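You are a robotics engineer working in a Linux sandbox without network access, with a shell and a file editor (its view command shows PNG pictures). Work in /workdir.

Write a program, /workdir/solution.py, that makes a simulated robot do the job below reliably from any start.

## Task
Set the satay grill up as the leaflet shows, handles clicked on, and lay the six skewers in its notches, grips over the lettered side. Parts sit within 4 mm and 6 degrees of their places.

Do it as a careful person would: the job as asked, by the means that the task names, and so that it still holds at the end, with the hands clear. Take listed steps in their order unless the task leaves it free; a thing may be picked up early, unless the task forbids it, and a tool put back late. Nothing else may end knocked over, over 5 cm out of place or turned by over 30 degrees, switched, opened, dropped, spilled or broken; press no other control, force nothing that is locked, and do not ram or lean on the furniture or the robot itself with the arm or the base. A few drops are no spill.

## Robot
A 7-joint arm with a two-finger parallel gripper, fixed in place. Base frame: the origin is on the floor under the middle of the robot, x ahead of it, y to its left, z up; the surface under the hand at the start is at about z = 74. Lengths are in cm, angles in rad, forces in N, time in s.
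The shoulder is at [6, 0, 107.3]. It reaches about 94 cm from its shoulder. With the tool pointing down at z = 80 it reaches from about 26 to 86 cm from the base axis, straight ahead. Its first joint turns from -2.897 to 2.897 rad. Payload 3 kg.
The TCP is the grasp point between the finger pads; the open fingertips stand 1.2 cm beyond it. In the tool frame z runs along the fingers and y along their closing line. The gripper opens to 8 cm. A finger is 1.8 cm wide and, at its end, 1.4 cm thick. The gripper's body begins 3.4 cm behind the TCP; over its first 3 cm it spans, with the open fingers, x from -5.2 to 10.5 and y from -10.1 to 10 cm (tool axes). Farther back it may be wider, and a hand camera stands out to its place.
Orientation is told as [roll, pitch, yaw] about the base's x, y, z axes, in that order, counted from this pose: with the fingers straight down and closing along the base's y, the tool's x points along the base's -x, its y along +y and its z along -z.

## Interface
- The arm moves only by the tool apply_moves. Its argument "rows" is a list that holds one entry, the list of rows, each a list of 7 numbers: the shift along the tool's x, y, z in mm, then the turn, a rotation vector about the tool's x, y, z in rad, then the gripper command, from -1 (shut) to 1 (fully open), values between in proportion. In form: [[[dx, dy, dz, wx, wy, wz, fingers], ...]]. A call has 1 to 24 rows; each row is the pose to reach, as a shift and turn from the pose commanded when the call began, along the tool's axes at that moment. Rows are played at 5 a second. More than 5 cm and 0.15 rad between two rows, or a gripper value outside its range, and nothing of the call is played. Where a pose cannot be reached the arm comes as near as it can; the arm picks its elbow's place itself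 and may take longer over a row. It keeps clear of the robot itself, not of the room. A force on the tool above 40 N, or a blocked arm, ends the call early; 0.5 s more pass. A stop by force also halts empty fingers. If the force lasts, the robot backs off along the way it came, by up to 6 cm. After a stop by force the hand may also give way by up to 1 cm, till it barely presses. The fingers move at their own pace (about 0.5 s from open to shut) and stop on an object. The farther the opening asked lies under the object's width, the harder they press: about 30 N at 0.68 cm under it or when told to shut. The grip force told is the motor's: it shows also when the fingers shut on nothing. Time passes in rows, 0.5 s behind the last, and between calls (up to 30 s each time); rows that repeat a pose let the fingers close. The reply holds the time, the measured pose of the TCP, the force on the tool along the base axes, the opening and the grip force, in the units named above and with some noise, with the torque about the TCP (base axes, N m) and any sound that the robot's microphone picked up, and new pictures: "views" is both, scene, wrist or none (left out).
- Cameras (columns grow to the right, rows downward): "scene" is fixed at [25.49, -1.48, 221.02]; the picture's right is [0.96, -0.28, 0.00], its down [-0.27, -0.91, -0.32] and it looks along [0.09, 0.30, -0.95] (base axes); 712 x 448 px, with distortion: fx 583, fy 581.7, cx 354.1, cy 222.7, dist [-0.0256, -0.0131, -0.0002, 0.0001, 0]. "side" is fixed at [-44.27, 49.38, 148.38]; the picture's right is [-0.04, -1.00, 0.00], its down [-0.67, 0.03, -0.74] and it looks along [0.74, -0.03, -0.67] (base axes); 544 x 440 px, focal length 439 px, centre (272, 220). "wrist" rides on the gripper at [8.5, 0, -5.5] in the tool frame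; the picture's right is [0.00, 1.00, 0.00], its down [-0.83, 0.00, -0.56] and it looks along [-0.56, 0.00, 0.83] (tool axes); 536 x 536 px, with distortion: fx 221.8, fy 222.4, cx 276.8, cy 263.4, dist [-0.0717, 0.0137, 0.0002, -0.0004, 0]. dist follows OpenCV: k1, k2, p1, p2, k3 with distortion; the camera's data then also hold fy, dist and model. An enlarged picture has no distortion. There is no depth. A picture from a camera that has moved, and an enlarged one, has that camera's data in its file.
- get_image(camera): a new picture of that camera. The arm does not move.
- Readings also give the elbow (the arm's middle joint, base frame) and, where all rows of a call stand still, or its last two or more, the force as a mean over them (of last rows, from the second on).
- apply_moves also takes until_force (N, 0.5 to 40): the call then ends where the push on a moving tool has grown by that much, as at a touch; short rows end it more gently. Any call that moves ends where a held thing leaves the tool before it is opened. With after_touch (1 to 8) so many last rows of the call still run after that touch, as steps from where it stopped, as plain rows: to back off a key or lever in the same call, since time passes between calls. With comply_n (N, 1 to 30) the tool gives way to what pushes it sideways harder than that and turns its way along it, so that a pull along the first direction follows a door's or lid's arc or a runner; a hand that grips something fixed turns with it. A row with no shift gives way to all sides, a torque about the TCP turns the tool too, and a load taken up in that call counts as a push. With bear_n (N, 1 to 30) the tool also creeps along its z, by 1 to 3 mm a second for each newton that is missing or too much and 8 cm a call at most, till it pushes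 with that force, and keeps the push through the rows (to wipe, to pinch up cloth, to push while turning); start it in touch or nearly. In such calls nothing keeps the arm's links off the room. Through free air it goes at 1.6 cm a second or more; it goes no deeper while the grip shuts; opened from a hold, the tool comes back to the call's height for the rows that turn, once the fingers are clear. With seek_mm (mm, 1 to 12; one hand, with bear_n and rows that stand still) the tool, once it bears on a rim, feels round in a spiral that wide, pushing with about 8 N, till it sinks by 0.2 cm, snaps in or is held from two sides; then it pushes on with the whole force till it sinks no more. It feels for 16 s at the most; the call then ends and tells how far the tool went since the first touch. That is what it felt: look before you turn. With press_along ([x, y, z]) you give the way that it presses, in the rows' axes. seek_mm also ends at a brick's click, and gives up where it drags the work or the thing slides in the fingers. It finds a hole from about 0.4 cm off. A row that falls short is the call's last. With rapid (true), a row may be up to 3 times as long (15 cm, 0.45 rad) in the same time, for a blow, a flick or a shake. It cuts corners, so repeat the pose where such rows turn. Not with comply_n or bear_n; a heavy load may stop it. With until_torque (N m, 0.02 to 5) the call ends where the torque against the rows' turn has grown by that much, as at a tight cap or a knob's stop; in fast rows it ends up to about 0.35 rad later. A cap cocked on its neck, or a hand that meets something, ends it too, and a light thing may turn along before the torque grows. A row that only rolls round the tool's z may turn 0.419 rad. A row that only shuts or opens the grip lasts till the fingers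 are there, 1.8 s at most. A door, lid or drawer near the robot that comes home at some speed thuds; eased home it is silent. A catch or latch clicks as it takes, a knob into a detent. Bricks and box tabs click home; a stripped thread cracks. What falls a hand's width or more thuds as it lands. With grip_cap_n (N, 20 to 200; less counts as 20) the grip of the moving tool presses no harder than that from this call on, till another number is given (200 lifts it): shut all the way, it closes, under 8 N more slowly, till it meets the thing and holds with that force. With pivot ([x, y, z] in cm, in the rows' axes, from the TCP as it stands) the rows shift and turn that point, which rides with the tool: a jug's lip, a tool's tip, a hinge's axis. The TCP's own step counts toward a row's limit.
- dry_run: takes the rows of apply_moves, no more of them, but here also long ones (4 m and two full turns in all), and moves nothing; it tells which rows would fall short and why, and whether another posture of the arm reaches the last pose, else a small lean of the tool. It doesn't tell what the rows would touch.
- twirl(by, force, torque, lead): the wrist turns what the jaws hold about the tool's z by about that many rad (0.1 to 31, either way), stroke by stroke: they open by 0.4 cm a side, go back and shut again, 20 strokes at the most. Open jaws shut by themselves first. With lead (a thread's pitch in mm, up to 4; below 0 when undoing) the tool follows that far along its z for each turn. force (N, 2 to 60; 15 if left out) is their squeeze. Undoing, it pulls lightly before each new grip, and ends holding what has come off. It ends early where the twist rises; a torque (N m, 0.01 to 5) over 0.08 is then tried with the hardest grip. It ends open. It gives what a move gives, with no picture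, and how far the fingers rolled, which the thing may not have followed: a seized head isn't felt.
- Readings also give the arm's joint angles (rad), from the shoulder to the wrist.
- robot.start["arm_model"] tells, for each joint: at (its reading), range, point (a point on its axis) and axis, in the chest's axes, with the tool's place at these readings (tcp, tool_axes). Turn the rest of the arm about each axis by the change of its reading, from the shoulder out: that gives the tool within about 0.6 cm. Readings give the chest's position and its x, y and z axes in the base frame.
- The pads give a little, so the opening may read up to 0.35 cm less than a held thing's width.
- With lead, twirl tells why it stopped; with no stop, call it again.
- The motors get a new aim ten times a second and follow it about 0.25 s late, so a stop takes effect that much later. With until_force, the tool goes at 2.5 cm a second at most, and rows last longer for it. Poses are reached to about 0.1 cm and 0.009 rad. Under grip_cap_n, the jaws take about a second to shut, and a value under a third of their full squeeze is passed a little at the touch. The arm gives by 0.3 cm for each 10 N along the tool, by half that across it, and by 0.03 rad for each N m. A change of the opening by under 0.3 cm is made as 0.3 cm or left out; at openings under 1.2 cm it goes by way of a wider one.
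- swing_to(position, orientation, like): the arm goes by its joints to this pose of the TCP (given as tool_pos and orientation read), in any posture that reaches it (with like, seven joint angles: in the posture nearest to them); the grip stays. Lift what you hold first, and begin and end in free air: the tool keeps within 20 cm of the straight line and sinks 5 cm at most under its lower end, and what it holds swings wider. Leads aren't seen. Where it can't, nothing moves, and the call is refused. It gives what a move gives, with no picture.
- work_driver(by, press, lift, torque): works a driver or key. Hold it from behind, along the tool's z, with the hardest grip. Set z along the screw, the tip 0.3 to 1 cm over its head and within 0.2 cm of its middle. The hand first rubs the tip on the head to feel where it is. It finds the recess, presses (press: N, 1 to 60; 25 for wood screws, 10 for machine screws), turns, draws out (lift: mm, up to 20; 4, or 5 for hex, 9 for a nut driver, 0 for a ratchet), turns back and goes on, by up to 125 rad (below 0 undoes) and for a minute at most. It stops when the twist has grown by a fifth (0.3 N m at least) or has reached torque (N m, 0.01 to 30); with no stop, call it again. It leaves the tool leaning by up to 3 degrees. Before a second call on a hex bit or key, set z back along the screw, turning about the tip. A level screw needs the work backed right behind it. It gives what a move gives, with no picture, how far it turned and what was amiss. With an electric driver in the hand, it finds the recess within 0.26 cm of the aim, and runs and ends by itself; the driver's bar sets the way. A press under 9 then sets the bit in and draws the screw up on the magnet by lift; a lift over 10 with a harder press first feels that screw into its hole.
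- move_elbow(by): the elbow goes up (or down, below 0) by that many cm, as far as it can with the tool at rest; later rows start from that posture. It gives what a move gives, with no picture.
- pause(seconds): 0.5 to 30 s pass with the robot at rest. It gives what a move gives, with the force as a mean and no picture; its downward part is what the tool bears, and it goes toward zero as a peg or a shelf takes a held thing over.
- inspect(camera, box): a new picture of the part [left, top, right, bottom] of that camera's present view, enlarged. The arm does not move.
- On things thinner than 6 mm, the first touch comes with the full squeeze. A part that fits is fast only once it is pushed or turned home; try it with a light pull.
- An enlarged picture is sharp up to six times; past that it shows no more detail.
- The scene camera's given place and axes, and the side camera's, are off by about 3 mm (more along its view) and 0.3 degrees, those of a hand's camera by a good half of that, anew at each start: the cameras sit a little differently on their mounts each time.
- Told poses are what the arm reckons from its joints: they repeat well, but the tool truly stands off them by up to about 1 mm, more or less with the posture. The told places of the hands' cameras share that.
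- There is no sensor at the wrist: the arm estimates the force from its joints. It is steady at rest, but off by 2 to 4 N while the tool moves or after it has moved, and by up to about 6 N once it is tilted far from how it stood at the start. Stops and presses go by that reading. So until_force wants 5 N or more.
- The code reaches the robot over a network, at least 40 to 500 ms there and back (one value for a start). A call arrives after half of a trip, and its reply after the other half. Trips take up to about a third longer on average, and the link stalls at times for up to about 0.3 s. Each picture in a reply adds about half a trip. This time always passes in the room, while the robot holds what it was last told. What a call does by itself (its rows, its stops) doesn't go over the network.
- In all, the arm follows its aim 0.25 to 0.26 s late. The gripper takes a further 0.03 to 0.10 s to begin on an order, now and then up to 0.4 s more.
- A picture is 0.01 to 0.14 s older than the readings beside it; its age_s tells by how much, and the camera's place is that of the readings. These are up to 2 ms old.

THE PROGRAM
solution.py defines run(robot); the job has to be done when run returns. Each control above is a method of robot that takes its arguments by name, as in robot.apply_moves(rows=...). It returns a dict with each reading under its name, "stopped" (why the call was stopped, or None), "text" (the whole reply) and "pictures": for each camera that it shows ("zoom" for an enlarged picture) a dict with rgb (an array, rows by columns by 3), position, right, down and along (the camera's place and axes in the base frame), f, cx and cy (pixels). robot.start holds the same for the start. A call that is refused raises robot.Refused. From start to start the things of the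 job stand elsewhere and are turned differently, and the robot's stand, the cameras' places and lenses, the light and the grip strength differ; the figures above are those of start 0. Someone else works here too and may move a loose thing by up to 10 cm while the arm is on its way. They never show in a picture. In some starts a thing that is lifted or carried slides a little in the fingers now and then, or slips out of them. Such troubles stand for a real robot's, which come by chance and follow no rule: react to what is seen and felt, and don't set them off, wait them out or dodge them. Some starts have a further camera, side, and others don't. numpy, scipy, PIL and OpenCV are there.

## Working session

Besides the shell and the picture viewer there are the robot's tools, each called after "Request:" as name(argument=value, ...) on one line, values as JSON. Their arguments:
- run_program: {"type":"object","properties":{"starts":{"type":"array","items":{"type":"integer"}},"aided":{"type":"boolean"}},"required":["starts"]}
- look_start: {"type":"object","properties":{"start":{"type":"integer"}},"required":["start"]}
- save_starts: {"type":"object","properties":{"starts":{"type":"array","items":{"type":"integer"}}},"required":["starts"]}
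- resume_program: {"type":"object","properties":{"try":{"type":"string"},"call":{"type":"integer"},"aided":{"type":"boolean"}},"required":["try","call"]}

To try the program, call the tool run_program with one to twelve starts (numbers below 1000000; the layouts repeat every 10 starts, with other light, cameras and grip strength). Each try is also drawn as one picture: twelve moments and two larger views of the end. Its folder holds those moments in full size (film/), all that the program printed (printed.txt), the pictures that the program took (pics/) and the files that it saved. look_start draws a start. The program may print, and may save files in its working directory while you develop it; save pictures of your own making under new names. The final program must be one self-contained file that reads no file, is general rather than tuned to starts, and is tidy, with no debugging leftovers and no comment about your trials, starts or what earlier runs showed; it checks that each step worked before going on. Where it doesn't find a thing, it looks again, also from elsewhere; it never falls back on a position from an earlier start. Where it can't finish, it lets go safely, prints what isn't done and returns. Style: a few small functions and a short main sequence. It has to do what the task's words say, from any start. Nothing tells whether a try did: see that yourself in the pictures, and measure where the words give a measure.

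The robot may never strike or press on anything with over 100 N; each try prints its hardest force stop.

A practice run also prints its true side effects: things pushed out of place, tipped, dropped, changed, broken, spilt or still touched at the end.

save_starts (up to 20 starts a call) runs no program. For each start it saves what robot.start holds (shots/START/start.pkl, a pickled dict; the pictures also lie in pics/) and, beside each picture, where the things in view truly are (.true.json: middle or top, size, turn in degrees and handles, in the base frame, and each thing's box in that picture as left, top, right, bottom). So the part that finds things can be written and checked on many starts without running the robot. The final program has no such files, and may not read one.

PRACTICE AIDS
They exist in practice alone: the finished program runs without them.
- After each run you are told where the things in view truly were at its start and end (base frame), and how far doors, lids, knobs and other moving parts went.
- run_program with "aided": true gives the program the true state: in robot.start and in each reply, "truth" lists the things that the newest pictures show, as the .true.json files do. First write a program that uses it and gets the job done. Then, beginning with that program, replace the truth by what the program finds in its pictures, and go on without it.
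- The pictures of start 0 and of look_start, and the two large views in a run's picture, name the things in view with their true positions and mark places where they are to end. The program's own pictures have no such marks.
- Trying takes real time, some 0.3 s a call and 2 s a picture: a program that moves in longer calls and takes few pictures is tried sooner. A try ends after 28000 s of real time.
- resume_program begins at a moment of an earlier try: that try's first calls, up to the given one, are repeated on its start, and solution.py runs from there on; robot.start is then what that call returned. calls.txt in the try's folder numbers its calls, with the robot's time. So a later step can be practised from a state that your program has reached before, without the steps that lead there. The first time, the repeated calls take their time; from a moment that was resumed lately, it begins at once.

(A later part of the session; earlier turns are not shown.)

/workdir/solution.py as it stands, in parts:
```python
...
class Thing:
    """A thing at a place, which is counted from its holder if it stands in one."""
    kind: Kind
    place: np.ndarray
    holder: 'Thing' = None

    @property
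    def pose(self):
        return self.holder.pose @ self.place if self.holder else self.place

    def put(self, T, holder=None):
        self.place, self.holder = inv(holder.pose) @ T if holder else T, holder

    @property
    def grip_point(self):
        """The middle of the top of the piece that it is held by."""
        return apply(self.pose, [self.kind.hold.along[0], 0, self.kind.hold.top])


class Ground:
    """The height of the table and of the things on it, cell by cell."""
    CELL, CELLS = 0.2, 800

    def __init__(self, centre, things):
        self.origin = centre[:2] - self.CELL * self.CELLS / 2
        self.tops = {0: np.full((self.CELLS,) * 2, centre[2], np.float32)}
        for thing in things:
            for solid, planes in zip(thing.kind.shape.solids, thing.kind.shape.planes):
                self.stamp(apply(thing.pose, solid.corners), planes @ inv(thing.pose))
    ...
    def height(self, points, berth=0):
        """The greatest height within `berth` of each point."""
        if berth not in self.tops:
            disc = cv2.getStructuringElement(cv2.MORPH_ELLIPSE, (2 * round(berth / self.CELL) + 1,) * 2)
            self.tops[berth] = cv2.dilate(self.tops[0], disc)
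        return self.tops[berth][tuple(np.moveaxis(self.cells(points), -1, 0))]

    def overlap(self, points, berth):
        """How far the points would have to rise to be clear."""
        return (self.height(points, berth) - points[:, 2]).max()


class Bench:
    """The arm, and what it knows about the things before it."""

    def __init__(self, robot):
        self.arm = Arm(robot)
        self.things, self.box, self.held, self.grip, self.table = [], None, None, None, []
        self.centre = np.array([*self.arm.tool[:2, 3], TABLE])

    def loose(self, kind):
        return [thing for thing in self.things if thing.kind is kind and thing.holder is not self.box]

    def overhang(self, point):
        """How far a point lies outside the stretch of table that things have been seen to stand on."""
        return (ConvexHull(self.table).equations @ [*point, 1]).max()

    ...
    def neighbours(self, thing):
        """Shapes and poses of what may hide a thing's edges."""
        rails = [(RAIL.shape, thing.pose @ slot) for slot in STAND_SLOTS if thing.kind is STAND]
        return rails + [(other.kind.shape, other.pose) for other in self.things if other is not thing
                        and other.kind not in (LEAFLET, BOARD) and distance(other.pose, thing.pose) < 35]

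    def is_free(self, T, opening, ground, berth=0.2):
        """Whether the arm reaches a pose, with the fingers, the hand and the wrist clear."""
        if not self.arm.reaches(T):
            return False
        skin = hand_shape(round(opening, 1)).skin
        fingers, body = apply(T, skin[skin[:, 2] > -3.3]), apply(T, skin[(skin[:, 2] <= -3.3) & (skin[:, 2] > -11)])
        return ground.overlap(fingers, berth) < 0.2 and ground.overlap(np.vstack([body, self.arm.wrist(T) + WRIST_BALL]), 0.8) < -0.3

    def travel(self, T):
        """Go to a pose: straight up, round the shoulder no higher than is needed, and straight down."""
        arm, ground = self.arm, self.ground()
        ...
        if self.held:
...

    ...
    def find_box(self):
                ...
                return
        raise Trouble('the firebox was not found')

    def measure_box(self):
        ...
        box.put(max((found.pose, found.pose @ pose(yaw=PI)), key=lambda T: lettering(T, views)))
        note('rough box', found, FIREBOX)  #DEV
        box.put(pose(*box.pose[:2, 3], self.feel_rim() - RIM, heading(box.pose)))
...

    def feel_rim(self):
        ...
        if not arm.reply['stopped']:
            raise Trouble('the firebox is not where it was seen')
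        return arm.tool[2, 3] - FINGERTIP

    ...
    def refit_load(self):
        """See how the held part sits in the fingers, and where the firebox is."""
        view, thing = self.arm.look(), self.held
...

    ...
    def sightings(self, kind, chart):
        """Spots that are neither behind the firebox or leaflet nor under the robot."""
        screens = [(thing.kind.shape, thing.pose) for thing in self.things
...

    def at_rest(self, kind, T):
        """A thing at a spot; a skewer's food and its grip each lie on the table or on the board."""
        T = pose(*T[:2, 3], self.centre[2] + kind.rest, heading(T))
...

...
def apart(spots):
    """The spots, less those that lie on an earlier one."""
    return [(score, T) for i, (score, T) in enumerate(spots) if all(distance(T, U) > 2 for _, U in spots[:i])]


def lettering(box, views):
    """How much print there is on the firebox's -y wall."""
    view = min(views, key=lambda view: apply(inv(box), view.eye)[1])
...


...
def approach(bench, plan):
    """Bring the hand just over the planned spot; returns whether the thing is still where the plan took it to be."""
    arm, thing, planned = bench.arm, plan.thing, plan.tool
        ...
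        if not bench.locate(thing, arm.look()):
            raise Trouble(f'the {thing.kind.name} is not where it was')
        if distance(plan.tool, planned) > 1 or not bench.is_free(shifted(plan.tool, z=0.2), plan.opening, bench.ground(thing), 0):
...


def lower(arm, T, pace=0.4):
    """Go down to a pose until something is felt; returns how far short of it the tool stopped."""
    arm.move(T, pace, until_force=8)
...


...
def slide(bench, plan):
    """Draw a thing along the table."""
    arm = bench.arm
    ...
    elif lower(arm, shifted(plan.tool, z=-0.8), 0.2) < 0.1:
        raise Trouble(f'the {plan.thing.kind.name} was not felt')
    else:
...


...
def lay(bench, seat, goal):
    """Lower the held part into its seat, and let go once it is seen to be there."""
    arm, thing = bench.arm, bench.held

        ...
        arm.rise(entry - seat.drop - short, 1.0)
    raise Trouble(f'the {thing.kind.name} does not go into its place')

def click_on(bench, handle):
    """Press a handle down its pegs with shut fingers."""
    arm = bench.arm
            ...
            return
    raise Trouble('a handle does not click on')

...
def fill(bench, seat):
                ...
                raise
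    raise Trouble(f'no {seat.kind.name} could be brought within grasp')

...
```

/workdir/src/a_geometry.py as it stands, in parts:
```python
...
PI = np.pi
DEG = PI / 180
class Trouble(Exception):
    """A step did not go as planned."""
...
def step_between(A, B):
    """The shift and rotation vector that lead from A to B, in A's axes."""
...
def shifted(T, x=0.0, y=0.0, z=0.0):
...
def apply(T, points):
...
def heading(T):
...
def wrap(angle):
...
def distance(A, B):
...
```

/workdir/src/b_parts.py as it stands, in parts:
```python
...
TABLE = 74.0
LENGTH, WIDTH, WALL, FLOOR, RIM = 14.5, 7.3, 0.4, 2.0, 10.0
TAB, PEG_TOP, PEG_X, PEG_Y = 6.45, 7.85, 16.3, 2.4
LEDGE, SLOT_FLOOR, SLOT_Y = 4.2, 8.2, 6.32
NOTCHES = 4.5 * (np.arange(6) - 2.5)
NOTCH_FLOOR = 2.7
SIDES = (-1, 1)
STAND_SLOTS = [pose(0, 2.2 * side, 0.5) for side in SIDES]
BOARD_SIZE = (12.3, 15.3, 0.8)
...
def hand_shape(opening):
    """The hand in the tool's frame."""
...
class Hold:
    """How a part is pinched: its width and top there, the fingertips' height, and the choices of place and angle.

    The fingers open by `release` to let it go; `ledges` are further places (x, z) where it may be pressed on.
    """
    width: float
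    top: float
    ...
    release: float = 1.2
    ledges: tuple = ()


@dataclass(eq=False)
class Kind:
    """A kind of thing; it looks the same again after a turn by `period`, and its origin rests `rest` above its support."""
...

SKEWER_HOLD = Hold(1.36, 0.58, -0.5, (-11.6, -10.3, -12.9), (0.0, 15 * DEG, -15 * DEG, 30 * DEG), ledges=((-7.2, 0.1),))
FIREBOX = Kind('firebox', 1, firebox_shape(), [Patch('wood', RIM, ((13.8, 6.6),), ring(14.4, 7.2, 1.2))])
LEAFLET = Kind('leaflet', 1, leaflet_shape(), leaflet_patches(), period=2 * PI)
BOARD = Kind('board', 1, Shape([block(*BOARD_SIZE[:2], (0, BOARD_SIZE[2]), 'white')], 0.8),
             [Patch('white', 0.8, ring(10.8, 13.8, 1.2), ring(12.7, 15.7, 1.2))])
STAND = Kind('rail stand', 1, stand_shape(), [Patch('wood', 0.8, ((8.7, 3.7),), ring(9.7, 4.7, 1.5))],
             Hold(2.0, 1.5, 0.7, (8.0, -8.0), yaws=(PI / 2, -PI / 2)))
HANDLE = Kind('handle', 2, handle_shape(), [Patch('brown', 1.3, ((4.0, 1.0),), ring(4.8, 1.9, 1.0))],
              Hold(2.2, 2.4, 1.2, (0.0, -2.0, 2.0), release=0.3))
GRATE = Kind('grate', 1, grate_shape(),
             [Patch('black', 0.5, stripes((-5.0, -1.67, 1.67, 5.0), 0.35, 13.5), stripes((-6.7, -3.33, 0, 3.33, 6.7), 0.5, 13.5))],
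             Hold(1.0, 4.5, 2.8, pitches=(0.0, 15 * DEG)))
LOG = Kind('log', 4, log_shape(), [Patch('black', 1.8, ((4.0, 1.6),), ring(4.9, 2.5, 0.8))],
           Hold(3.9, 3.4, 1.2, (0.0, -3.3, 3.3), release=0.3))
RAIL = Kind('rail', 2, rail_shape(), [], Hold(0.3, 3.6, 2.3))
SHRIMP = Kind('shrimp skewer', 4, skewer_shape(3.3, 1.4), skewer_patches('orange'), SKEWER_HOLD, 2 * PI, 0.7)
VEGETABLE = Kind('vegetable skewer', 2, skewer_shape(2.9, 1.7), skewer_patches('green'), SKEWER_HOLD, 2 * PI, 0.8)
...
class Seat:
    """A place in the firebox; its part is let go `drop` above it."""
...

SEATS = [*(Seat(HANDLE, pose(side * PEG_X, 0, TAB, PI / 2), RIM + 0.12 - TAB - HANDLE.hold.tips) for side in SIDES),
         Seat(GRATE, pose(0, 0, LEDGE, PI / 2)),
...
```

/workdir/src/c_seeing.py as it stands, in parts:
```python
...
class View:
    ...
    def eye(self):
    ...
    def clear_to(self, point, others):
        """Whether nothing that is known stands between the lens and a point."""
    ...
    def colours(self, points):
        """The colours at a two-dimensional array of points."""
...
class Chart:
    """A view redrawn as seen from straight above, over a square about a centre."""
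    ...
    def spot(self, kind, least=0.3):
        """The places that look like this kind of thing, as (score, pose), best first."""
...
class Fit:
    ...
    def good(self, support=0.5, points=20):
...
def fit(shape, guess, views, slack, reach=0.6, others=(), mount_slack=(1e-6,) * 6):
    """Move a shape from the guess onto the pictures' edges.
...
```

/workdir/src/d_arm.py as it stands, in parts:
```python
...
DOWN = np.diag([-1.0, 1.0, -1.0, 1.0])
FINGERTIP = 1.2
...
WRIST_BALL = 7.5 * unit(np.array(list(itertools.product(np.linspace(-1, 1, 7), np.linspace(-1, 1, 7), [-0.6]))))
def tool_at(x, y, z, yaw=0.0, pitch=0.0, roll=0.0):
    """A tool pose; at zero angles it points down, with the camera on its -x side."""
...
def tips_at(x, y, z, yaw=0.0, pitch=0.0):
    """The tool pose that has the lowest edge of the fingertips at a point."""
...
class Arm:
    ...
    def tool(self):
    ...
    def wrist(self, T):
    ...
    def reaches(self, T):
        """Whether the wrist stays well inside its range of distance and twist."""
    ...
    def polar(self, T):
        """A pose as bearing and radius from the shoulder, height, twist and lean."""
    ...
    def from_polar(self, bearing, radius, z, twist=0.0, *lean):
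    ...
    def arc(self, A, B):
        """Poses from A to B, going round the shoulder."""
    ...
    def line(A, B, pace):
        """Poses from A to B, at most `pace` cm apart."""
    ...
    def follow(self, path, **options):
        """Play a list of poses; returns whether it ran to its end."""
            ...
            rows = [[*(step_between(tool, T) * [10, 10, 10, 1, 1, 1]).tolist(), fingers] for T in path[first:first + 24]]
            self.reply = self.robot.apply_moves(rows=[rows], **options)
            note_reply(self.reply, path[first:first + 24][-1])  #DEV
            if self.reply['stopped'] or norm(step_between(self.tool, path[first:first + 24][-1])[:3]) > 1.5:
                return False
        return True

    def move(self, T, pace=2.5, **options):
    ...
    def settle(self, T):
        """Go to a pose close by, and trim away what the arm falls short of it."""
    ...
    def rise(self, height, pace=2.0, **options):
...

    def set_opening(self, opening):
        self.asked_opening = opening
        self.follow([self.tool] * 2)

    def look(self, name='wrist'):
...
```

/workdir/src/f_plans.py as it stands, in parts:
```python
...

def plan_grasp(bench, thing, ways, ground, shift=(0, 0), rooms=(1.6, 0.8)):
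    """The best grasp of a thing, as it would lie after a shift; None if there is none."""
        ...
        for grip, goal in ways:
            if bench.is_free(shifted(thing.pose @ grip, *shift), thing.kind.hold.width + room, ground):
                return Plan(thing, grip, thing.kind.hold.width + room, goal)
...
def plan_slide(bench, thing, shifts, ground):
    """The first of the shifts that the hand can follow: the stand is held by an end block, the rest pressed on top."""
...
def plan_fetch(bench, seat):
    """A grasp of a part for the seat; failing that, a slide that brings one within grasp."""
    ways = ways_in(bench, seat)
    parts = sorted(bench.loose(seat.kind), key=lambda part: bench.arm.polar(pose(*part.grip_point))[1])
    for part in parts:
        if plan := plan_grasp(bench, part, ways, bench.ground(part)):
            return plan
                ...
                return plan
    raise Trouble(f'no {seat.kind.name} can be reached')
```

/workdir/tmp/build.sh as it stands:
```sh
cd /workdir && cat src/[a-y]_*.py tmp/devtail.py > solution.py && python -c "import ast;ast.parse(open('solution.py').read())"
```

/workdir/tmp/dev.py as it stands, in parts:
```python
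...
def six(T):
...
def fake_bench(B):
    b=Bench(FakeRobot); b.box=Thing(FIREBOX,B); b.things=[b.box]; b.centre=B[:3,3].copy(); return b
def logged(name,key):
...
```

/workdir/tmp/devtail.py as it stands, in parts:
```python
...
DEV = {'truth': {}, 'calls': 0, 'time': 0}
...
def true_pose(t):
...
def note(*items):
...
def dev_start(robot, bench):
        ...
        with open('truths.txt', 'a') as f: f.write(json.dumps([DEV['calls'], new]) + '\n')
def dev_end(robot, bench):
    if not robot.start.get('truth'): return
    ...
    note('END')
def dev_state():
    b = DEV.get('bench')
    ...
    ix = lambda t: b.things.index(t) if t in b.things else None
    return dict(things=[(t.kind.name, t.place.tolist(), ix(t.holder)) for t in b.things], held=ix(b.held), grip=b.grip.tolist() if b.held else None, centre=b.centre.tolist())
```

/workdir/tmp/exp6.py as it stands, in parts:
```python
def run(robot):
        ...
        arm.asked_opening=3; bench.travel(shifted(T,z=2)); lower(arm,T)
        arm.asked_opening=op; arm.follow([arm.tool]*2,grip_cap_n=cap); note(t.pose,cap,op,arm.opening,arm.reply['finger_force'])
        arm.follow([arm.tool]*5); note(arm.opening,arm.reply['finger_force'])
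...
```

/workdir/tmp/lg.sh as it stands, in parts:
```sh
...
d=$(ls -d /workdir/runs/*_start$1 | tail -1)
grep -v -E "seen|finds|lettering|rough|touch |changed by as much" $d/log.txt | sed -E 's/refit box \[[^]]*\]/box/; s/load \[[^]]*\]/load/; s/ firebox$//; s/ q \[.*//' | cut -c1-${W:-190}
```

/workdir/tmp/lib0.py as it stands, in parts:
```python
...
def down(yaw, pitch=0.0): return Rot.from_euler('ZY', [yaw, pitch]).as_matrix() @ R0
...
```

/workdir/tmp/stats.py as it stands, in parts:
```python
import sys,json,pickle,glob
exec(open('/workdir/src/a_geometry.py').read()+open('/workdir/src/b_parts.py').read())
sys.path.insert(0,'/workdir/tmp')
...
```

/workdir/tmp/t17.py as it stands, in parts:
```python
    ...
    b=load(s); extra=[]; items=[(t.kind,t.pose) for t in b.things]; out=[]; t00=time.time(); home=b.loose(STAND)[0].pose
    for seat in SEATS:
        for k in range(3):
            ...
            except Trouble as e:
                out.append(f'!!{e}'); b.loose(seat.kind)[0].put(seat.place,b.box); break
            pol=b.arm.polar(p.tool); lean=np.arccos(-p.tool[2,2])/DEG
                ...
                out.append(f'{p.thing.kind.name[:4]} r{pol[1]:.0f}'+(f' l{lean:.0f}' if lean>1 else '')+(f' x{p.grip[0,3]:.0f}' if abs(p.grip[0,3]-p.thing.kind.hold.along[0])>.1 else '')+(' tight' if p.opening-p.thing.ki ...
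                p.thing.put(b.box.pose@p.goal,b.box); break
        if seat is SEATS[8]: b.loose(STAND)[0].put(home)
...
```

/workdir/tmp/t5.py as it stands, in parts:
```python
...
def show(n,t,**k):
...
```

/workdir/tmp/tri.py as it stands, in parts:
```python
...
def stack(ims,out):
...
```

```bash
cd /workdir; mkdir -p old; cp -r src old/src_v1; python - <<'E'
s=open('src/b_parts.py').read()
s=s.replace('''    The fingers open by `release` to let it go; `ledges` are further places (x, z) where it may be pressed on.
    """''','''    The fingers open by `release` to let it go; `ledges` are further places (x, z) where it may be pressed on.
    They close to `shut`, with at most `force` newtons.
    """''')
s=s.replace('''    ledges: tuple = ()

''','''    ledges: tuple = ()
    shut: float = 0.0
    force: float = 200.0

''')
s=s.replace('''SKEWER_HOLD = Hold(1.36, 0.58, -0.5, (-11.6, -10.3, -12.9), (0.0, 15 * DEG, -15 * DEG, 30 * DEG), ledges=((-7.2, 0.1),))''',
'''SKEWER_HOLD = Hold(1.4, 0.58, -0.55, (-11.0, -10.2, -12.6), (0.0, 15 * DEG, -15 * DEG, 30 * DEG),
                   ledges=((-7.2, 0.1), (7.2, 0.1)), shut=1.03, force=20.0)''')
i=s.index('SEATS = [')
s=s[:i]+'''def skewer_seats(*notches):
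    return [Seat(VEGETABLE if i % 3 == 1 else SHRIMP, pose(NOTCHES[i], 0, SLOT_FLOOR + NOTCH_FLOOR + 0.15, PI / 2)) for i in notches]


HANDLE_SEATS = [Seat(HANDLE, pose(side * PEG_X, 0, TAB, PI / 2), RIM + 0.12 - TAB - HANDLE.hold.tips) for side in SIDES]
GRATE_SEATS = [Seat(GRATE, pose(0, 0, LEDGE, PI / 2))]
LOG_SEATS = [Seat(LOG, pose(x, 0, LEDGE + 0.6, PI / 2)) for x in (-9.33, 9.33, -3.77, 3.77)]
RAIL_SEATS = [Seat(RAIL, pose(0, side * SLOT_Y, SLOT_FLOOR)) for side in SIDES]
SKEWER_SEATS = skewer_seats(1, 0, 2, 4, 3, 5)
SEATS = HANDLE_SEATS + GRATE_SEATS + LOG_SEATS + RAIL_SEATS + SKEWER_SEATS
'''
open('src/b_parts.py','w').write(s)

s=open('src/c_seeing.py').read()
s+='''

def fit_sparingly(shape, guess, views, trials, others):
    """Fit with each (slack, reach) in turn; a freer fit counts only where it is clearly better."""
    best = None
    for slack, reach in trials:
        found = fit(shape, guess, views, slack, reach, others)
        note('   trial', found)  #DEV
        if not best or found.good(max(best.support + 0.18, 0.5), 0.7 * best.points):
            best = found
        if best.good(0.82):
            break
    return best
'''
open('src/c_seeing.py','w').write(s)

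s=open('src/d_arm.py').read()
s=s.replace('''            self.reply = self.robot.apply_moves(rows=[rows], **options)
''','''            try:
                self.reply = self.robot.apply_moves(rows=[rows], **options)
            except self.robot.Refused as refusal:
                raise Trouble(f'a move was refused ({refusal})') from None
''')
s=s.replace('''    def set_opening(self, opening):
        self.asked_opening = opening
        self.follow([self.tool] * 2)
''','''    def set_opening(self, opening, **options):
        self.asked_opening = opening
        self.follow([self.tool] * 2, **options)

    def grips(self, width):
        """Whether the fingers press on something of that width."""
        return self.reply['finger_force'] > 2.5 and -min(0.45, width / 2) < self.opening - width < 0.3
''')
open('src/d_arm.py','w').write(s)
E
cat > src/e_bench.py <<'E'


# ---------------------------------------------------------------- what stands where

# How far a pose may be off, along and about the thing's own axes.
FIRM = [0.1, 0.1, 0.03, 0.005, 0.005, 0.01]
SLID = [0.5, 0.1, 0.6, 0.02, 0.1, 0.015]
FLAT = [1, 1, 0.03, 0.005, 0.005, 0.1]
PROPPED = [1, 1, 0.15, 0.005, 0.02, 0.1]
ASKEW = [1, 1, 1, 0.2, 0.15, 0.1]


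@dataclass(eq=False)
class Thing:
    """A thing at a place, which is counted from its holder if it stands in one."""
    kind: Kind
    place: np.ndarray = None
    holder: 'Thing' = None
    seat: Seat = None

    @property
    def pose(self):
        return self.holder.pose @ self.place if self.holder else self.place

    def put(self, T, holder=None, seat=None):
        self.place, self.holder, self.seat = inv(holder.pose) @ T if holder else T, holder, seat

    @property
    def grip_point(self):
        """The middle of the top of the piece that it is held by."""
        return apply(self.pose, [self.kind.hold.along[0], 0, self.kind.hold.top])


class Ground:
    """The height of the table and of the things on it, cell by cell."""
    CELL, CELLS = 0.2, 800

    def __init__(self, centre, things):
        self.origin = centre[:2] - self.CELL * self.CELLS / 2
        self.tops = {0: np.full((self.CELLS,) * 2, centre[2], np.float32)}
        for thing in things:
            for solid, planes in zip(thing.kind.shape.solids, thing.kind.shape.planes):
                self.stamp(apply(thing.pose, solid.corners), planes @ inv(thing.pose))

    def cells(self, points):
        return np.clip(np.round((points[..., :2] - self.origin) / self.CELL).astype(int), 0, self.CELLS - 1)

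    def stamp(self, corners, planes):
        low, high = self.cells(corners.min(axis=0) - 0.5), self.cells(corners.max(axis=0) + 0.5)
        x, y = (self.origin[i] + self.CELL * np.arange(low[i], high[i]) for i in (0, 1))
        top, bottom = np.inf, -np.inf
        for nx, ny, nz, offset in planes:
            z = (0.08 * np.hypot(nx, ny) - offset - nx * x[:, None] - ny * y) / (nz or 1e-9)
            top, bottom = (np.minimum(top, z), bottom) if nz >= 0 else (top, np.maximum(bottom, z))
        patch = self.tops[0][low[0]:high[0], low[1]:high[1]]
        patch[:] = np.where((top >= bottom) & (top > patch), top, patch)

    def height(self, points, berth=0):
        """The greatest height within `berth` of each point."""
        if berth not in self.tops:
            disc = cv2.getStructuringElement(cv2.MORPH_ELLIPSE, (2 * round(berth / self.CELL) + 1,) * 2)
            self.tops[berth] = cv2.dilate(self.tops[0], disc)
        return self.tops[berth][tuple(np.moveaxis(self.cells(points), -1, 0))]

    def overlap(self, points, berth):
        """How far the points would have to rise to be clear."""
        return (self.height(points, berth) - points[:, 2]).max()


class Bench:
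    """The arm, and what it knows about the things before it."""

    def __init__(self, robot):
        self.arm = Arm(robot)
        self.box, self.things, self.table = Thing(FIREBOX), [], []
        self.missing = [Thing(kind) for kind in (LEAFLET, BOARD, STAND, GRATE, HANDLE, LOG, SHRIMP, VEGETABLE)
                        for _ in range(kind.count)]
        self.held = self.grip = self.taken_from = None
        self.centre = np.array([*self.arm.tool[:2, 3], TABLE])

    def loose(self, kind):
        return [thing for thing in self.things if thing.kind is kind and not thing.seat]

    def empty(self, seats):
        return [seat for seat in seats if all(thing.seat is not seat for thing in self.things)]

    def forget(self, thing):
        """Mark a thing as one that has to be looked for."""
        thing.put(thing.pose)
        self.things.remove(thing)
        self.missing.append(thing)

    def overhang(self, point):
        """How far a point lies outside the stretch of table that things have been seen to stand on."""
        return (ConvexHull(self.table).equations @ [*point, 1]).max()

    def ground(self, *without):
        return Ground(self.centre, [thing for thing in self.things if thing not in (self.held, *without)])

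    def neighbours(self, thing):
        """Shapes and poses of what may hide a thing's edges."""
        rails = [(RAIL.shape, thing.pose @ slot) for slot in STAND_SLOTS if thing.kind is STAND]
        return rails + [(other.kind.shape, other.pose) for other in self.things if other is not thing
                        and other.kind not in (LEAFLET, BOARD) and distance(other.pose, thing.pose) < 35]

    def is_free(self, T, opening, ground, berth=0.2):
        """Whether the arm reaches a pose, with the fingers, the hand and the wrist clear."""
        if not self.arm.reaches(T):
            return False
        skin = hand_shape(round(opening, 1)).skin
        fingers, body = apply(T, skin[skin[:, 2] > -3.3]), apply(T, skin[(skin[:, 2] <= -3.3) & (skin[:, 2] > -11)])
        return ground.overlap(fingers, berth) < 0.2 and ground.overlap(np.vstack([body, self.arm.wrist(T) + WRIST_BALL]), 0.8) < -0.3

    def travel(self, T):
        """Go to a pose: straight up, round the shoulder no higher than is needed, and straight down."""
        arm, ground = self.arm, self.ground()
        load = hand_shape(round(max(arm.opening, arm.asked_opening), 1)).skin
        if self.held:
            load = np.vstack([load, apply(inv(self.grip), self.held.kind.shape.skin)])
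        path = arm.arc(arm.tool, T)
        clouds = [np.vstack([apply(P, load), arm.wrist(P) + WRIST_BALL]) for P in path]
        z = [P[2, 3] + max(0, 1.5 + ground.overlap(cloud, 2.0), self.centre[2] + 5 - cloud[:, 2].min()) for P, cloud in zip(path, clouds)]
        z = ndimage.maximum_filter1d(z, 3)
        z = np.minimum(np.maximum.accumulate(z), np.maximum.accumulate(z[::-1])[::-1])
        path = [shifted(P, z=height - P[2, 3]) for P, height in zip(path, z)]
        legs = [[P for A, B in zip(path, path[1:]) for P in arm.line(A, B, 3.5)]]
        legs = [arm.line(arm.tool, path[0], 2.0)] + legs + [arm.line(path[-1], T, 2.0)]
        for leg in legs:
            if norm(step_between(arm.tool, leg[-1])) > 0.3 and not arm.follow(leg):
                raise Trouble(f'the arm was stopped on its way ({arm.reply["stopped"]})')

    def look_from(self, T):
        self.travel(T)
        return self.arm.look()

    # ------------------------------------------------------------ finding the firebox

    def find_box(self):
        """Spot the firebox, from other places if need be, and measure it; returns the views taken."""
        arm = self.arm
        bearing, _, z = arm.polar(arm.tool)[:3]
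        for turn in (0, -0.7, 0.7, -1.3, 1.3, 0.1):
            if turn:
                self.travel(arm.from_polar(np.clip(bearing + turn, -1.8, 1.8), 45, max(z, TABLE + 34)))
            spots = [spot for name in ('scene', 'wrist') for spot in Chart(arm.look(name), self.centre, 70).spot(FIREBOX, 0.75)]
            if spots:
                self.box.put(max(spots, key=lambda spot: spot[0])[1])
                self.things, self.centre = [self.box], self.box.pose[:3, 3].copy()
                if views := self.measure_box():
                    return views
        raise Trouble('the firebox was not found')

    def measure_box(self):
        """Fit the firebox and the hand camera's mount together; returns the views taken, or None if that fails."""
        arm, box = self.arm, self.box
        bearing = arm.polar(box.pose)[0]
        views = [self.look_from(tool_at(*self.centre + [0, 0, height], bearing + twist) @ pose(9))
                 for twist, height in ((-1.5, 26), (0, 20), (1.5, 26), (3.1, 21))]
        spots = Chart(views[0], self.centre, 30).spot(FIREBOX)[:1]
        found = max((fit(FIREBOX.shape, T, views, [2, 2, 0.1, 1e-4, 1e-4, 0.1], 1.6) for T in [box.pose, *(T for _, T in spots)]),
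                    key=lambda found: found.support)
        note('rough box', found, FIREBOX)  #DEV
        box.put(max((found.pose, found.pose @ pose(yaw=PI)), key=lambda T: lettering(T, views)))
        if not (found.good(0.25) and (rim := self.feel_rim())):
            return None
        found = fit(FIREBOX.shape, pose(*box.pose[:2, 3], rim - RIM, heading(box.pose)), views,
                    [1, 1, 0.01, 1e-4, 1e-4, 0.1], 0.8, mount_slack=[0.2] * 3 + [0.004] * 3)
        note('box', found, FIREBOX, six(arm.cameras['wrist'].mount))  #DEV
        box.put(found.pose)
        self.centre = box.pose[:3, 3].copy()
        return views

    def feel_rim(self):
        """The height of the rim, by a light touch; None if it is not felt."""
        arm = self.arm
        rim = max((apply(self.box.pose, [0, side * (WIDTH - WALL / 2), RIM]) for side in SIDES), key=lambda point: norm(point[:2]))
        arm.asked_opening = 0
        self.travel(tips_at(*rim + [0, 0, 1.0], heading(arm.tool @ DOWN)))
        arm.rise(-2.0, 0.1, until_force=6)
        return arm.tool[2, 3] - FINGERTIP if arm.reply['stopped'] else None

    def view_box(self, twist=0.0):
        """Look down into the firebox and bring its place up to date, hunting for it if it has been moved."""
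        arm, box = self.arm, self.box
        yaw = min((heading(box.pose) + side * PI / 2 for side in SIDES), key=lambda yaw: abs(wrap(yaw - arm.polar(box.pose)[0])))
        view = self.look_from(tool_at(*box.pose[:3, 3] + [0, 0, RIM + 13], yaw + twist))
        if not self.refit_box(view):
            guesses = [shifted(box.pose, x, y) @ pose(yaw=turn * DEG)
                       for x, y, turn in itertools.product(range(-9, 10, 3), range(-9, 10, 3), range(-36, 37, 12))]
            found = hunt(FIREBOX.shape, guesses, [view], [2, 2, 0.01, 1e-4, 1e-4, 0.1])
            note('HUNTED box', found, FIREBOX)  #DEV
            if not found.good(0.5):
                raise Trouble('the firebox is not where it was')
            box.put(found.pose)
        return view

    def refit_box(self, view):
        """Trim the firebox's place; returns False if the view shows that it is not there."""
        found = fit(FIREBOX.shape, self.box.pose, [view], [0.2, 0.2, 0.03, 1e-4, 1e-4, 0.005], 0.5, self.neighbours(self.box))
        note('refit box', found, FIREBOX)  #DEV
        if found.good(0.5):
            self.box.put(found.pose)
        return found.support >= 0.5 or found.points < 60

    def refit_load(self):
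        """See how the held part sits in the fingers, and where the firebox is."""
        thing = self.held
        if not self.arm.grips(thing.kind.hold.width):
            raise Trouble(f'the {thing.kind.name} has slipped')
        view = self.arm.look()
        thing.put(self.arm.tool @ inv(self.grip))
        found = fit_sparingly(thing.kind.shape, thing.pose, [view], [(FIRM, 0.3), (SLID, 1.2)], self.neighbours(thing))
        note('load', found, thing.kind, 'moved', inv(thing.pose) @ found.pose)  #DEV
        if found.good(0.4):
            thing.put(found.pose)
            self.grip = inv(found.pose) @ self.arm.tool
        return self.refit_box(view)

    # ------------------------------------------------------------ finding the loose things

    def search(self, views=()):
        """Look for the missing things: round the place of one that was lost, then over the whole table."""
        arm = self.arm
        arm.asked_opening = 8
        for lost in [thing for thing in self.missing if thing.place is not None][:1]:
            self.take_stock([self.look_from(T) for T in self.viewpoints(lost.pose)])
        for turns, radius, height in (((-0.55, 0.55), 52, 36), ((-1.0, 0, 1.0), 46, 30)):
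            if not any(thing.kind.hold for thing in self.missing):
                break
            views, bearings = list(views), arm.polar(self.box.pose)[0] + np.array(turns)
            for bearing in min(bearings, bearings[::-1], key=lambda order: abs(order[0] - arm.polar(arm.tool)[0])):
                views += [self.look_from(arm.from_polar(bearing, radius, self.centre[2] + height)), arm.look('scene')]
            self.take_stock(views)

    def viewpoints(self, T):
        """Three poses from which the hand's camera looks at a place from different sides."""
        bearing, radius = self.arm.polar(T)[:2]
        ground = self.ground()
        poses = [self.arm.from_polar(bearing, np.clip(radius, 32, 60), self.centre[2] + 22, twist) @ pose(4)
                 for twist in np.linspace(-1.3, 2.5, 9)]
        poses = [T for T in poses if self.is_free(T, 8, ground)]
        return poses[::max((len(poses) - 1) // 2, 1)]

    def take_stock(self, views):
        """Place the missing things that these views show."""
        charts = [Chart(view, self.centre, min(65, 1.3 * (view.eye[2] - self.centre[2]) + distance(view.frame, self.box.pose)))
                  for view in views]
        close = [view for view in views if view.camera is self.arm.cameras['wrist']]
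        for kind in dict.fromkeys(thing.kind for thing in self.missing):
            spots = sorted((spot for chart in charts for spot in self.sightings(kind, chart)), key=lambda spot: -spot[0])
            finds = [(score, self.refit(self.at_rest(kind, T), close, 1.6))
                     for score, T in apart(spots)[:kind.count + 5] if not self.taken(kind, T)]
            note('finds', kind, [(round(score, 2), round(found.support, 2), found.points) for score, found in finds])  #DEV
            for score, found in sorted(finds, key=lambda find: -find[0] - find[1].support):
                wanted = [thing for thing in self.missing if thing.kind is kind]
                if wanted and found.good(max(0.4, 1.15 - score)) and not self.taken(kind, found.pose):
                    wanted[0].put(found.pose)
                    self.missing.remove(wanted[0])
                    self.things.append(wanted[0])
                    note('seen', found, kind)  #DEV
        self.table += [corner[:2] for thing in self.things for corner in apply(thing.pose, thing.kind.shape.solids[0].corners)]

    def taken(self, kind, T, but=None):
        """Whether a thing of that kind is known to lie there already."""
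        return any(thing.kind is kind and thing is not but and distance(T, thing.pose) < 2.5
                   and abs(np.sin(PI * (heading(T) - heading(thing.pose)) / kind.period)) < 0.3 for thing in self.things)

    def sightings(self, kind, chart):
        """Spots that are neither behind the firebox or leaflet nor under the robot."""
        screens = [(thing.kind.shape, thing.pose) for thing in self.things
                   if thing.kind in (FIREBOX, LEAFLET) and thing.kind is not kind]
        return [(score, T) for score, T in chart.spot(kind)
                if self.arm.polar(T)[1] > 20 and chart.view.clear_to(T[:3, 3] + [0, 0, 2.5], screens)]

    def at_rest(self, kind, T):
        """A thing at a spot; a skewer's food and its grip each lie on the table or on the board."""
        T = pose(*T[:2, 3], self.centre[2] + kind.rest, heading(T))
        for board in self.loose(BOARD) if kind.rest else ():
            ends = apply(inv(board.pose) @ T, [[-1.5, 0, 0], [kind.hold.along[0], 0, 0]])
            food, grip = BOARD_SIZE[2] * (np.abs(ends[:, :2]) < BOARD_SIZE[:2]).all(axis=1)
            T = shifted(T, z=food) @ pose(pitch=max(grip - food - 0.2, 0) / -kind.hold.along[0])
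        return Thing(kind, T)

    def refit(self, thing, views, reach):
        """Fit a thing near its place; with several views a part may also turn out to lie askew."""
        trials = [(PROPPED if thing.kind.rest else FLAT, reach)] + [(ASKEW, 2.0)] * bool(len(views) > 1 and thing.kind.hold)
        return fit_sparingly(thing.kind.shape, thing.pose, views, trials, self.neighbours(thing))

    def locate(self, thing, view):
        """Find a thing in a close view, at its place or near it; if it is not there, it is missed from now on."""
        guesses = [thing]
        if thing.holder:
            self.locate(thing.holder, view)
        else:
            for _, T in self.sightings(thing.kind, Chart(view, [*thing.pose[:2, 3], self.centre[2]], 26))[:3]:
                if distance(T, thing.pose) < 14 and not self.taken(thing.kind, T, thing):
                    turn = thing.kind.period * round(wrap(heading(thing.pose) - heading(T)) / thing.kind.period)
                    guesses.append(self.at_rest(thing.kind, T @ pose(yaw=turn)))
        self.things.remove(thing)
        found = max((self.refit(guess, [view], 1.0) for guess in guesses), key=lambda found: found.support * min(found.points, 40))
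        self.things.append(thing)
        note('locate', found, thing.kind)  #DEV
        if not found.good(0.5):
            self.forget(thing)
            raise Trouble(f'the {thing.kind.name} is not where it was')
        thing.put(found.pose, thing.holder)


def hunt(shape, guesses, views, slack, others=()):
    """The best fit from many guesses."""
    fits = [fit(shape, T, views, slack, 2.0, others) for T in guesses]
    return max(fits, key=lambda found: found.support * min(found.points, 100))


def apart(spots):
    """The spots, less those that lie on an earlier one."""
    return [(score, T) for i, (score, T) in enumerate(spots) if all(distance(T, U) > 2 for _, U in spots[:i])]


def lettering(box, views):
    """How much print there is on the firebox's -y wall."""
    view = min(views, key=lambda view: apply(inv(box), view.eye)[1])
    x, z = np.meshgrid(np.arange(-10, 10, 0.1), np.arange(3.2, 8.8, 0.2))
    light = view.colours(apply(box, np.stack([x, np.full_like(x, -WIDTH), z], -1)))[..., 0]
    return np.std(light - ndimage.uniform_filter1d(light, 30, axis=1))
E
python - <<'E'
s=open('/workdir/src/f_plans.py').read()
s=s.replace('''def plan_grasp(bench, thing, ways, ground, shift=(0, 0), rooms=(1.6, 0.8)):''','''def plan_grasp(bench, thing, ways, ground, shift=(0, 0), rooms=(1.6, 0.8, 0.35)):''')
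s=s.replace('''            if bench.is_free(shifted(thing.pose @ grip, *shift), thing.kind.hold.width + room, ground):''','''            if bench.is_free(shifted(thing.pose @ grip, *shift), thing.kind.hold.width + room, ground, 0.2 * (room > 0.5)):''')
s=s.replace('''    parts = sorted(bench.loose(seat.kind), key=lambda part: bench.arm.polar(pose(*part.grip_point))[1])
''','''    parts = sorted(bench.loose(seat.kind), key=lambda part: bench.arm.polar(pose(*part.grip_point))[1])
    parts = [part for part in parts if bench.over_box(part)] or parts
''')
s=s.replace("    raise Trouble(f'no {seat.kind.name} can be reached')","    raise Trouble(f'no {seat.kind.name} can be reached' if parts else f'no {seat.kind.name} was found')")
open('/workdir/src/f_plans.py','w').write(s)
s=open('/workdir/src/e_bench.py').read()
s=s.replace('''    def overhang(self, point):''','''    def over_box(self, thing):
        return (np.abs(apply(inv(self.box.pose), thing.pose[:3, 3])[:2]) < [PEG_X + 1, WIDTH]).all()

    def overhang(self, point):''')
open('/workdir/src/e_bench.py','w').write(s)
E
cat > src/g_job.py <<'E'


# ---------------------------------------------------------------- handling

def approach(bench, plan):
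    """Bring the hand just over the planned spot; returns whether the thing is still where the plan took it to be."""
    arm, thing, planned = bench.arm, plan.thing, plan.tool
    arm.asked_opening = max(plan.opening, 4.0)
    bench.travel(shifted(planned, z=9))
    for height in (3.5, 1.0):
        bench.locate(thing, arm.look())
        if distance(plan.tool, planned) > 1 or not bench.is_free(shifted(plan.tool, z=0.2), plan.opening - 0.2, bench.ground(thing), 0):
            return False
        arm.asked_opening = plan.opening if height < 2 else arm.asked_opening
        arm.move(shifted(plan.tool, z=max(height, thing.kind.hold.top - thing.kind.hold.tips + 0.6)))
    return True


def lower(arm, T, pace=0.4):
    """Go down to a pose until something is felt; returns how far short of it the tool stopped."""
    arm.move(T, pace, until_force=8)
    return arm.tool[2, 3] - T[2, 3]


def pinch(bench, plan):
    arm, hold = bench.arm, plan.thing.kind.hold
    arm.settle(shifted(plan.tool, z=arm.tool[2, 3] - plan.tool[2, 3]))
    short = lower(arm, plan.tool)
    if short > 0.4:
        raise Trouble(f'the fingers met something beside the {plan.thing.kind.name}')
    arm.set_opening(hold.shut, grip_cap_n=hold.force)
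    note('pinch', plan.thing.kind, short, arm.opening, arm.reply['finger_force'])  #DEV
    if not arm.grips(hold.width):
        arm.set_opening(plan.opening)
        raise Trouble(f'the {plan.thing.kind.name} was not caught')


def slide(bench, plan):
    """Draw a thing along the table."""
    arm = bench.arm
    if plan.opening:
        pinch(bench, plan)
    elif lower(arm, shifted(plan.tool, z=-0.8), 0.2) < 0.1:
        raise Trouble(f'the {plan.thing.kind.name} was not felt')
    else:
        arm.rise(-0.15)
    start = arm.tool
    arm.move(shifted(start, *plan.shift), 0.5, until_force=15)
    plan.thing.put(shifted(plan.thing.pose, *(arm.tool - start)[:2, 3]))
    if plan.opening:
        arm.set_opening(plan.opening)
    arm.rise(4)


def pick(bench, plan):
    thing = plan.thing
    pinch(bench, plan)
    bench.held, bench.grip = thing, shifted(plan.grip, z=bench.arm.tool[2, 3] - plan.tool[2, 3])
    bench.taken_from = thing.pose, thing.holder
    thing.put(thing.pose)


def let_go(bench, T, holder=None, seat=None):
    """Open the fingers on the held part, which then lies at T, and draw them out."""
    arm, hold = bench.arm, bench.held.kind.hold
    bench.held.put(T, holder, seat)
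    bench.held = None
    arm.set_opening(hold.width + hold.release)
    arm.rise(hold.top - hold.tips + 1, 1.0)


def set_down(bench, T, holder=None):
    bench.travel(shifted(T @ bench.grip, z=3))
    bench.arm.settle(shifted(T @ bench.grip, z=3))
    lower(bench.arm, T @ bench.grip)
    let_go(bench, T, holder)


def free_hand(bench):
    """Put a part that is still held back where it was taken from; one that has slipped is missed from now on."""
    arm, thing = bench.arm, bench.held
    if thing and arm.grips(thing.kind.hold.width):
        set_down(bench, *bench.taken_from)
    elif thing:
        thing.put(arm.tool @ inv(bench.grip))
        bench.forget(thing)
        bench.held = None
        arm.rise(5, 1.0)


def is_near(A, B, reach):
    error = step_between(B, A)
    note('sits', error[:3], error[3:] / DEG)  #DEV
    return norm(error[:2]) < reach and abs(error[2]) < 0.35 and norm(error[3:]) < 4 * DEG


def lay(bench, seat, goal):
    """Lower the held part into its seat, and let go once it is seen to be there."""
    arm, thing = bench.arm, bench.held

    def over(height, nudge=0.0):
        return shifted(bench.box.pose @ goal @ pose(nudge), z=height) @ bench.grip

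    entry = max(RIM + 0.8 - goal[2, 3], 1.5)
    bench.travel(over(entry + 1.5))
    if not bench.refit_load():
        bench.view_box()
        bench.travel(over(entry + 1.5))
    for nudge in (0, 0, 0.12, -0.12, 0.25, -0.25):
        arm.move(over(entry))
        if not bench.refit_load():
            raise Trouble('the firebox is not where it was')
        arm.settle(over(entry, nudge))
        short = lower(arm, over(seat.drop, nudge))
        bench.refit_load()
        note('lowered', short)  #DEV
        if short < 0.3 and is_near(thing.pose, shifted(bench.box.pose @ goal, z=seat.drop), 0.35):
            return let_go(bench, bench.box.pose @ goal, bench.box, seat)
        arm.rise(entry - seat.drop - short, 1.0)
    raise Trouble(f'the {thing.kind.name} does not go into its place')


def click_on(bench, handle):
    """Press a handle down its pegs with shut fingers."""
    arm = bench.arm
    home = tool_at(*handle.grip_point + [0, 0, FINGERTIP], heading(arm.tool @ DOWN))
    arm.set_opening(0)
    arm.move(shifted(home, z=1.8), 1.0)
    for force in (32, 38):
        arm.move(shifted(home, z=-1.2), 0.2, until_force=force)
        clicked = 'snap' in str(arm.reply.get('heard'))
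        note('press', clicked, arm.tool[2, 3] - home[2, 3], arm.reply['force'])  #DEV
        arm.rise(3, 1.0)
        if clicked:
            return
    handle.put(handle.pose)
    raise Trouble('a handle does not click on')


# ---------------------------------------------------------------- the job

def review(bench, seats):
    """Look the firebox over; parts that are not in these seats as they should be count as loose again."""
    parts, views = [thing for thing in bench.things if thing.seat in seats], []
    bench.arm.asked_opening = 8
    for twist in (0.0, 1.3):
        views.append(bench.view_box(twist))
        fits = {part: bench.refit(part, views, 0.8) for part in parts}
        for part, found in fits.items(): note('review', found, part.kind, 'off', inv(part.pose) @ found.pose)  #DEV
        parts = [part for part, found in fits.items() if not (found.good(0.4) and is_near(found.pose, part.pose, 0.28))]
        if not parts:
            return
    for part in parts:
        part.put(fits[part].pose)
        if not fits[part].good(0.4):
            bench.forget(part)
    raise Trouble(f'a {parts[0].kind.name} is not in its place')


def fetch(bench, seat):
    """Take up a part for the seat, sliding it within grasp first if need be; returns the plan that was followed."""
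    for _ in range(6):
        plan = plan_fetch(bench, seat)
        note('PLAN', plan.thing.kind, plan.thing.pose, 'grip', plan.grip @ DOWN, plan.opening, plan.shift)  #DEV
        if approach(bench, plan):
            if plan.shift is None:
                pick(bench, plan)
                return plan
            slide(bench, plan)
    raise Trouble(f'no {seat.kind.name} could be brought within grasp')


def fill(bench, seats):
    """Put a part in each of the seats, starting afresh after any trouble."""
    troubles = 0
    while empty := bench.empty(seats):
        try:
            free_hand(bench)
            if any(thing.kind.hold for thing in bench.missing):
                bench.search()
            plan = fetch(bench, empty[0])
            lay(bench, empty[0], plan.goal)
            if plan.thing.kind is HANDLE:
                click_on(bench, plan.thing)
            review(bench, seats)
        except Trouble as trouble:
            note('TROUBLE', trouble)  #DEV
            troubles += 1
            if troubles > 3 + len(seats):
                raise
            print(f'Trying again: {trouble}')


def return_stand(bench, home):
    """Slide the rail stand back if it had to be drawn aside."""
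    for stand in bench.loose(STAND):
        for _ in range(4):
            if distance(stand.pose, home) < 1.5:
                return
            plan = plan_slide(bench, stand, [(home - stand.pose)[:2, 3]], bench.ground(stand))
            if plan and approach(bench, plan):
                slide(bench, plan)


def set_up(bench):
    bench.search(bench.find_box())
    stand = bench.loose(STAND)[0]
    bench.things += [Thing(RAIL, slot, stand) for slot in STAND_SLOTS]
    for seats in (HANDLE_SEATS, GRATE_SEATS, LOG_SEATS):
        fill(bench, seats)
    home = stand.pose
    fill(bench, RAIL_SEATS)
    return_stand(bench, home)
    fill(bench, SKEWER_SEATS)


def run(robot):
    bench = Bench(robot)
    dev_start(robot, bench)  #DEV
    try:
        set_up(bench)
    except Trouble as trouble:
        print(f'Stopped: {trouble}. Not in place:', ', '.join(seat.kind.name for seat in bench.empty(SEATS)))
        free_hand(bench)
    dev_end(robot, bench)  #DEV
E
sed -i 's/for seat in SEATS:/for seat in SEATS:/; s/p.thing.put(b.box.pose@p.goal,b.box); break/p.thing.put(b.box.pose@p.goal,b.box,seat); break/; s/b.loose(seat.kind)\[0\].put(seat.place,b.box)/b.loose(seat.kind)[0].put(b.box.pose@seat.place,b.box,seat)/' tmp/t17.py
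sed -i 's/b=Bench(FakeRobot); b.box=Thing(FIREBOX,B);/b=Bench(FakeRobot); b.missing=[]; b.box=Thing(FIREBOX,B);/' tmp/dev.py
time python tmp/t17.py 20 21 22 23 24 25 26 27 28 29 | cut -c1-420
```

```text
20 4s hand r54 | hand r67 | grat r59 l15 | log r64 x-3 | log r73 x-3 | slide log r83 l15 d3 (0s) | log r76 x-3 | slide log r85 l25 d8 (0s) | log r77 x-3 | slide rail  r40 l0 d22 (0s) | rail r43 | rail r47 | vege r68 | shri r35 x-13 | shri r57 | slide veget r73 l0 d6 (1s) | vege r71 x-10 | shri r60 | shri r65
21 3s hand r46 | hand r56 | grat r62 | log r63 | log r74 | slide log r70 l15 d7 (1s) | log r73 x3 | slide log r82 l15 d5 (0s) | log r77 x-3 | slide rail  r44 l0 d21 (0s) | rail r41 | rail r45 | vege r77 tight | shri r50 x-13 tight | shri r71 | vege r82 l15 | shri r74 | shri r78
22 6s hand r41 | hand r62 | grat r58 l15 | log r56 | slide log r71 l0 d9 (1s) | log r71 x3 | slide log r81 l15 d3 (0s) | log r78 x-3 | slide log r86 l35 d11 (0s) | log r77 x-3 | slide rail  r37 l0 d26 (0s) | rail r36 | rail r40 | vege r75 | shri r64 | shri r67 | slide veget r74 l0 d9 (2s) | vege r73 l30 x-10 | shri r71 | slide shrim r47 l0 d7 (1s) | shri r45 x-13
23 3s hand r56 | hand r69 | grat r63 l15 | log r72 | log r73 | log r75 x-3 | slide log r83 l15 d6 (0s) | log r77 x3 | slide rail  r41 l0 d17 (0s) | rail r44 | rail r47 | vege r62 | shri r37 | shri r45 | slide veget r64 l0 d13 (2s) | vege r74 | shri r49 | shri r53
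24 2s hand r31 | hand r41 | grat r50 | log r55 | log r56 | log r66 x-3 | log r78 x-3 | rail r37 | slide rail  r36 l0 d4 (0s) | rail r39 | vege r83 l30 | shri r50 l2 | shri r74 | slide veget r84 l25 d3 (0s) | vege r83 l30 | shri r77 | shri r80 l15
25 2s hand r46 | hand r56 | grat r66 l15 | log r71 | log r78 x3 | log r75 x-3 | slide log r87 l35 d9 (0s) | log r77 x-3 | slide rail  r44 l0 d21 (0s) | rail r48 | rail r52 | vege r73 l3 | shri r60 | shri r64 | vege r75 | shri r67 | shri r71
26 4s hand r44 | hand r55 | grat r62 l15 | log r71 | log r76 | slide log r81 l15 d4 (0s) | log r78 x3 | slide log r84 l15 d7 (0s) | log r76 x-3 | slide rail  r41 l0 d20 (1s) | rail r46 | rail r49 | vege r69 | shri r51 l1 x-13 | shri r57 | slide veget r75 l15 d12 (2s) | vege r68 l15 | shri r61 | shri r65
27 3s hand r48 | hand r65 | grat r67 l15 | log r78 x-3 | log r79 x-3 | slide log r77 l0 d11 (1s) | log r79 x3 | slide log r84 l25 d7 (0s) | log r77 x-3 | rail r42 | slide rail  r47 l0 d7 (0s) | rail r40 | vege r73 | shri r47 | shri r49 | vege r74 | shri r64 | shri r68
28 2s hand r60 | slide handl r84 l15 d7 (0s) | hand r78 | grat r67 l15 | log r69 tight | log r72 | log r77 x-3 | slide log r87 l35 d10 (0s) | log r77 x-3 | rail r40 | slide rail  r46 l0 d19 (0s) | rail r51 | vege r61 | shri r44 | shri r48 | slide veget r77 l1 d6 (0s) | vege r74 l14 | shri r52 | shri r57
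29 3s hand r63 | slide handl r44 l0 d7 (1s) | hand r43 | grat r59 | log r63 | log r75 | slide log r79 l0 d3 (0s) | log r76 x-3 | slide log r84 l25 d7 (0s) | log r77 x3 | rail r31 | rail r35 | vege r63 | shri r47 | shri r51 | vege r84 l29 | shri r55 | shri r59
real	0m31.926s
user	0m29.738s
sys	0m2.247s
```

```bash
cd /workdir; python - <<'E'
s=open('tmp/devtail.py').read()
i=s.index('def dev_end'); j=s.index('def dev_state')
s=s[:i]+'''def dev_score(tr):
    B=[true_pose(t)[1] for t in tr if 'firebox' in t['name']][0]
    if DEV.get('bench') and abs(wrap(heading(B) - heading(DEV['bench'].box.pose))) > 2: B = B @ pose(yaw=PI)
    out = []; worst = 0
    for seat in SEATS:
        P = seat.place.copy()
        if seat.kind is LOG: P[0, 3] = np.sign(P[0, 3]) * (9.3 if abs(P[0, 3]) > 6 else 3.9)
        c = [(T, t) for t in tr for k, T in [true_pose(t)] if k is seat.kind]
        if not c: out.append(seat.kind.name[:4] + '?'); continue
        T, t = min(c, key=lambda p: distance(p[0], B @ P))
        e = (inv(B) @ T)[:3, 3] - P[:3, 3]; a = ((heading(T) - heading(B @ P)) / DEG + seat.kind.period / DEG / 2) % (seat.kind.period / DEG) - seat.kind.period / DEG / 2
        worst = max(worst, norm(e))
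        if norm(e) > 0.25 or abs(a) > 3 or t['tilt'] > 3: out.append(f"{seat.kind.name[:4]}{P[0, 3]:.0f} {e.round(1) + 0.0} a{a:.0f} t{t['tilt']}")
    return f'worst {worst:.2f} ' + '; '.join(out[:5])
def dev_end(robot, bench):
    if not robot.start.get('truth'): return note('END')
    tr = []
    for cam in bench.arm.cameras:
        tr += [t for t in robot.get_image(camera=cam).get('truth', []) if t['centre'] not in [u['centre'] for u in tr]]
    note('END', dev_score(tr))
'''+s[j:]
s=s.replace("t.place.tolist(), ix(t.holder))","t.place.tolist(), ix(t.holder))")
open('tmp/devtail.py','w').write(s)
E
cat > tmp/sum.sh <<'E'
# usage: sum.sh run-number : troubles and the end of each start
for d in /workdir/runs/$1_start*; do echo "== ${d##*/}"; grep -E "TROUBLE|END|HUNTED|left the tool|thud|crack" $d/log.txt | sed -E 's/ q \[.*//; s/; the commanded pose is now the measured one//; s/ off \[[^]]*\] F.*//' | grep -v "TROUBLE the arm was stopped on its way (stopped in row [0-9]*: the held" | cut -c1-${W:-200} | head -${N:-12}; grep -A12 Traceback $d/printed.txt | tail -5; done
E
sh tmp/build.sh
```

```text
(no output)
```

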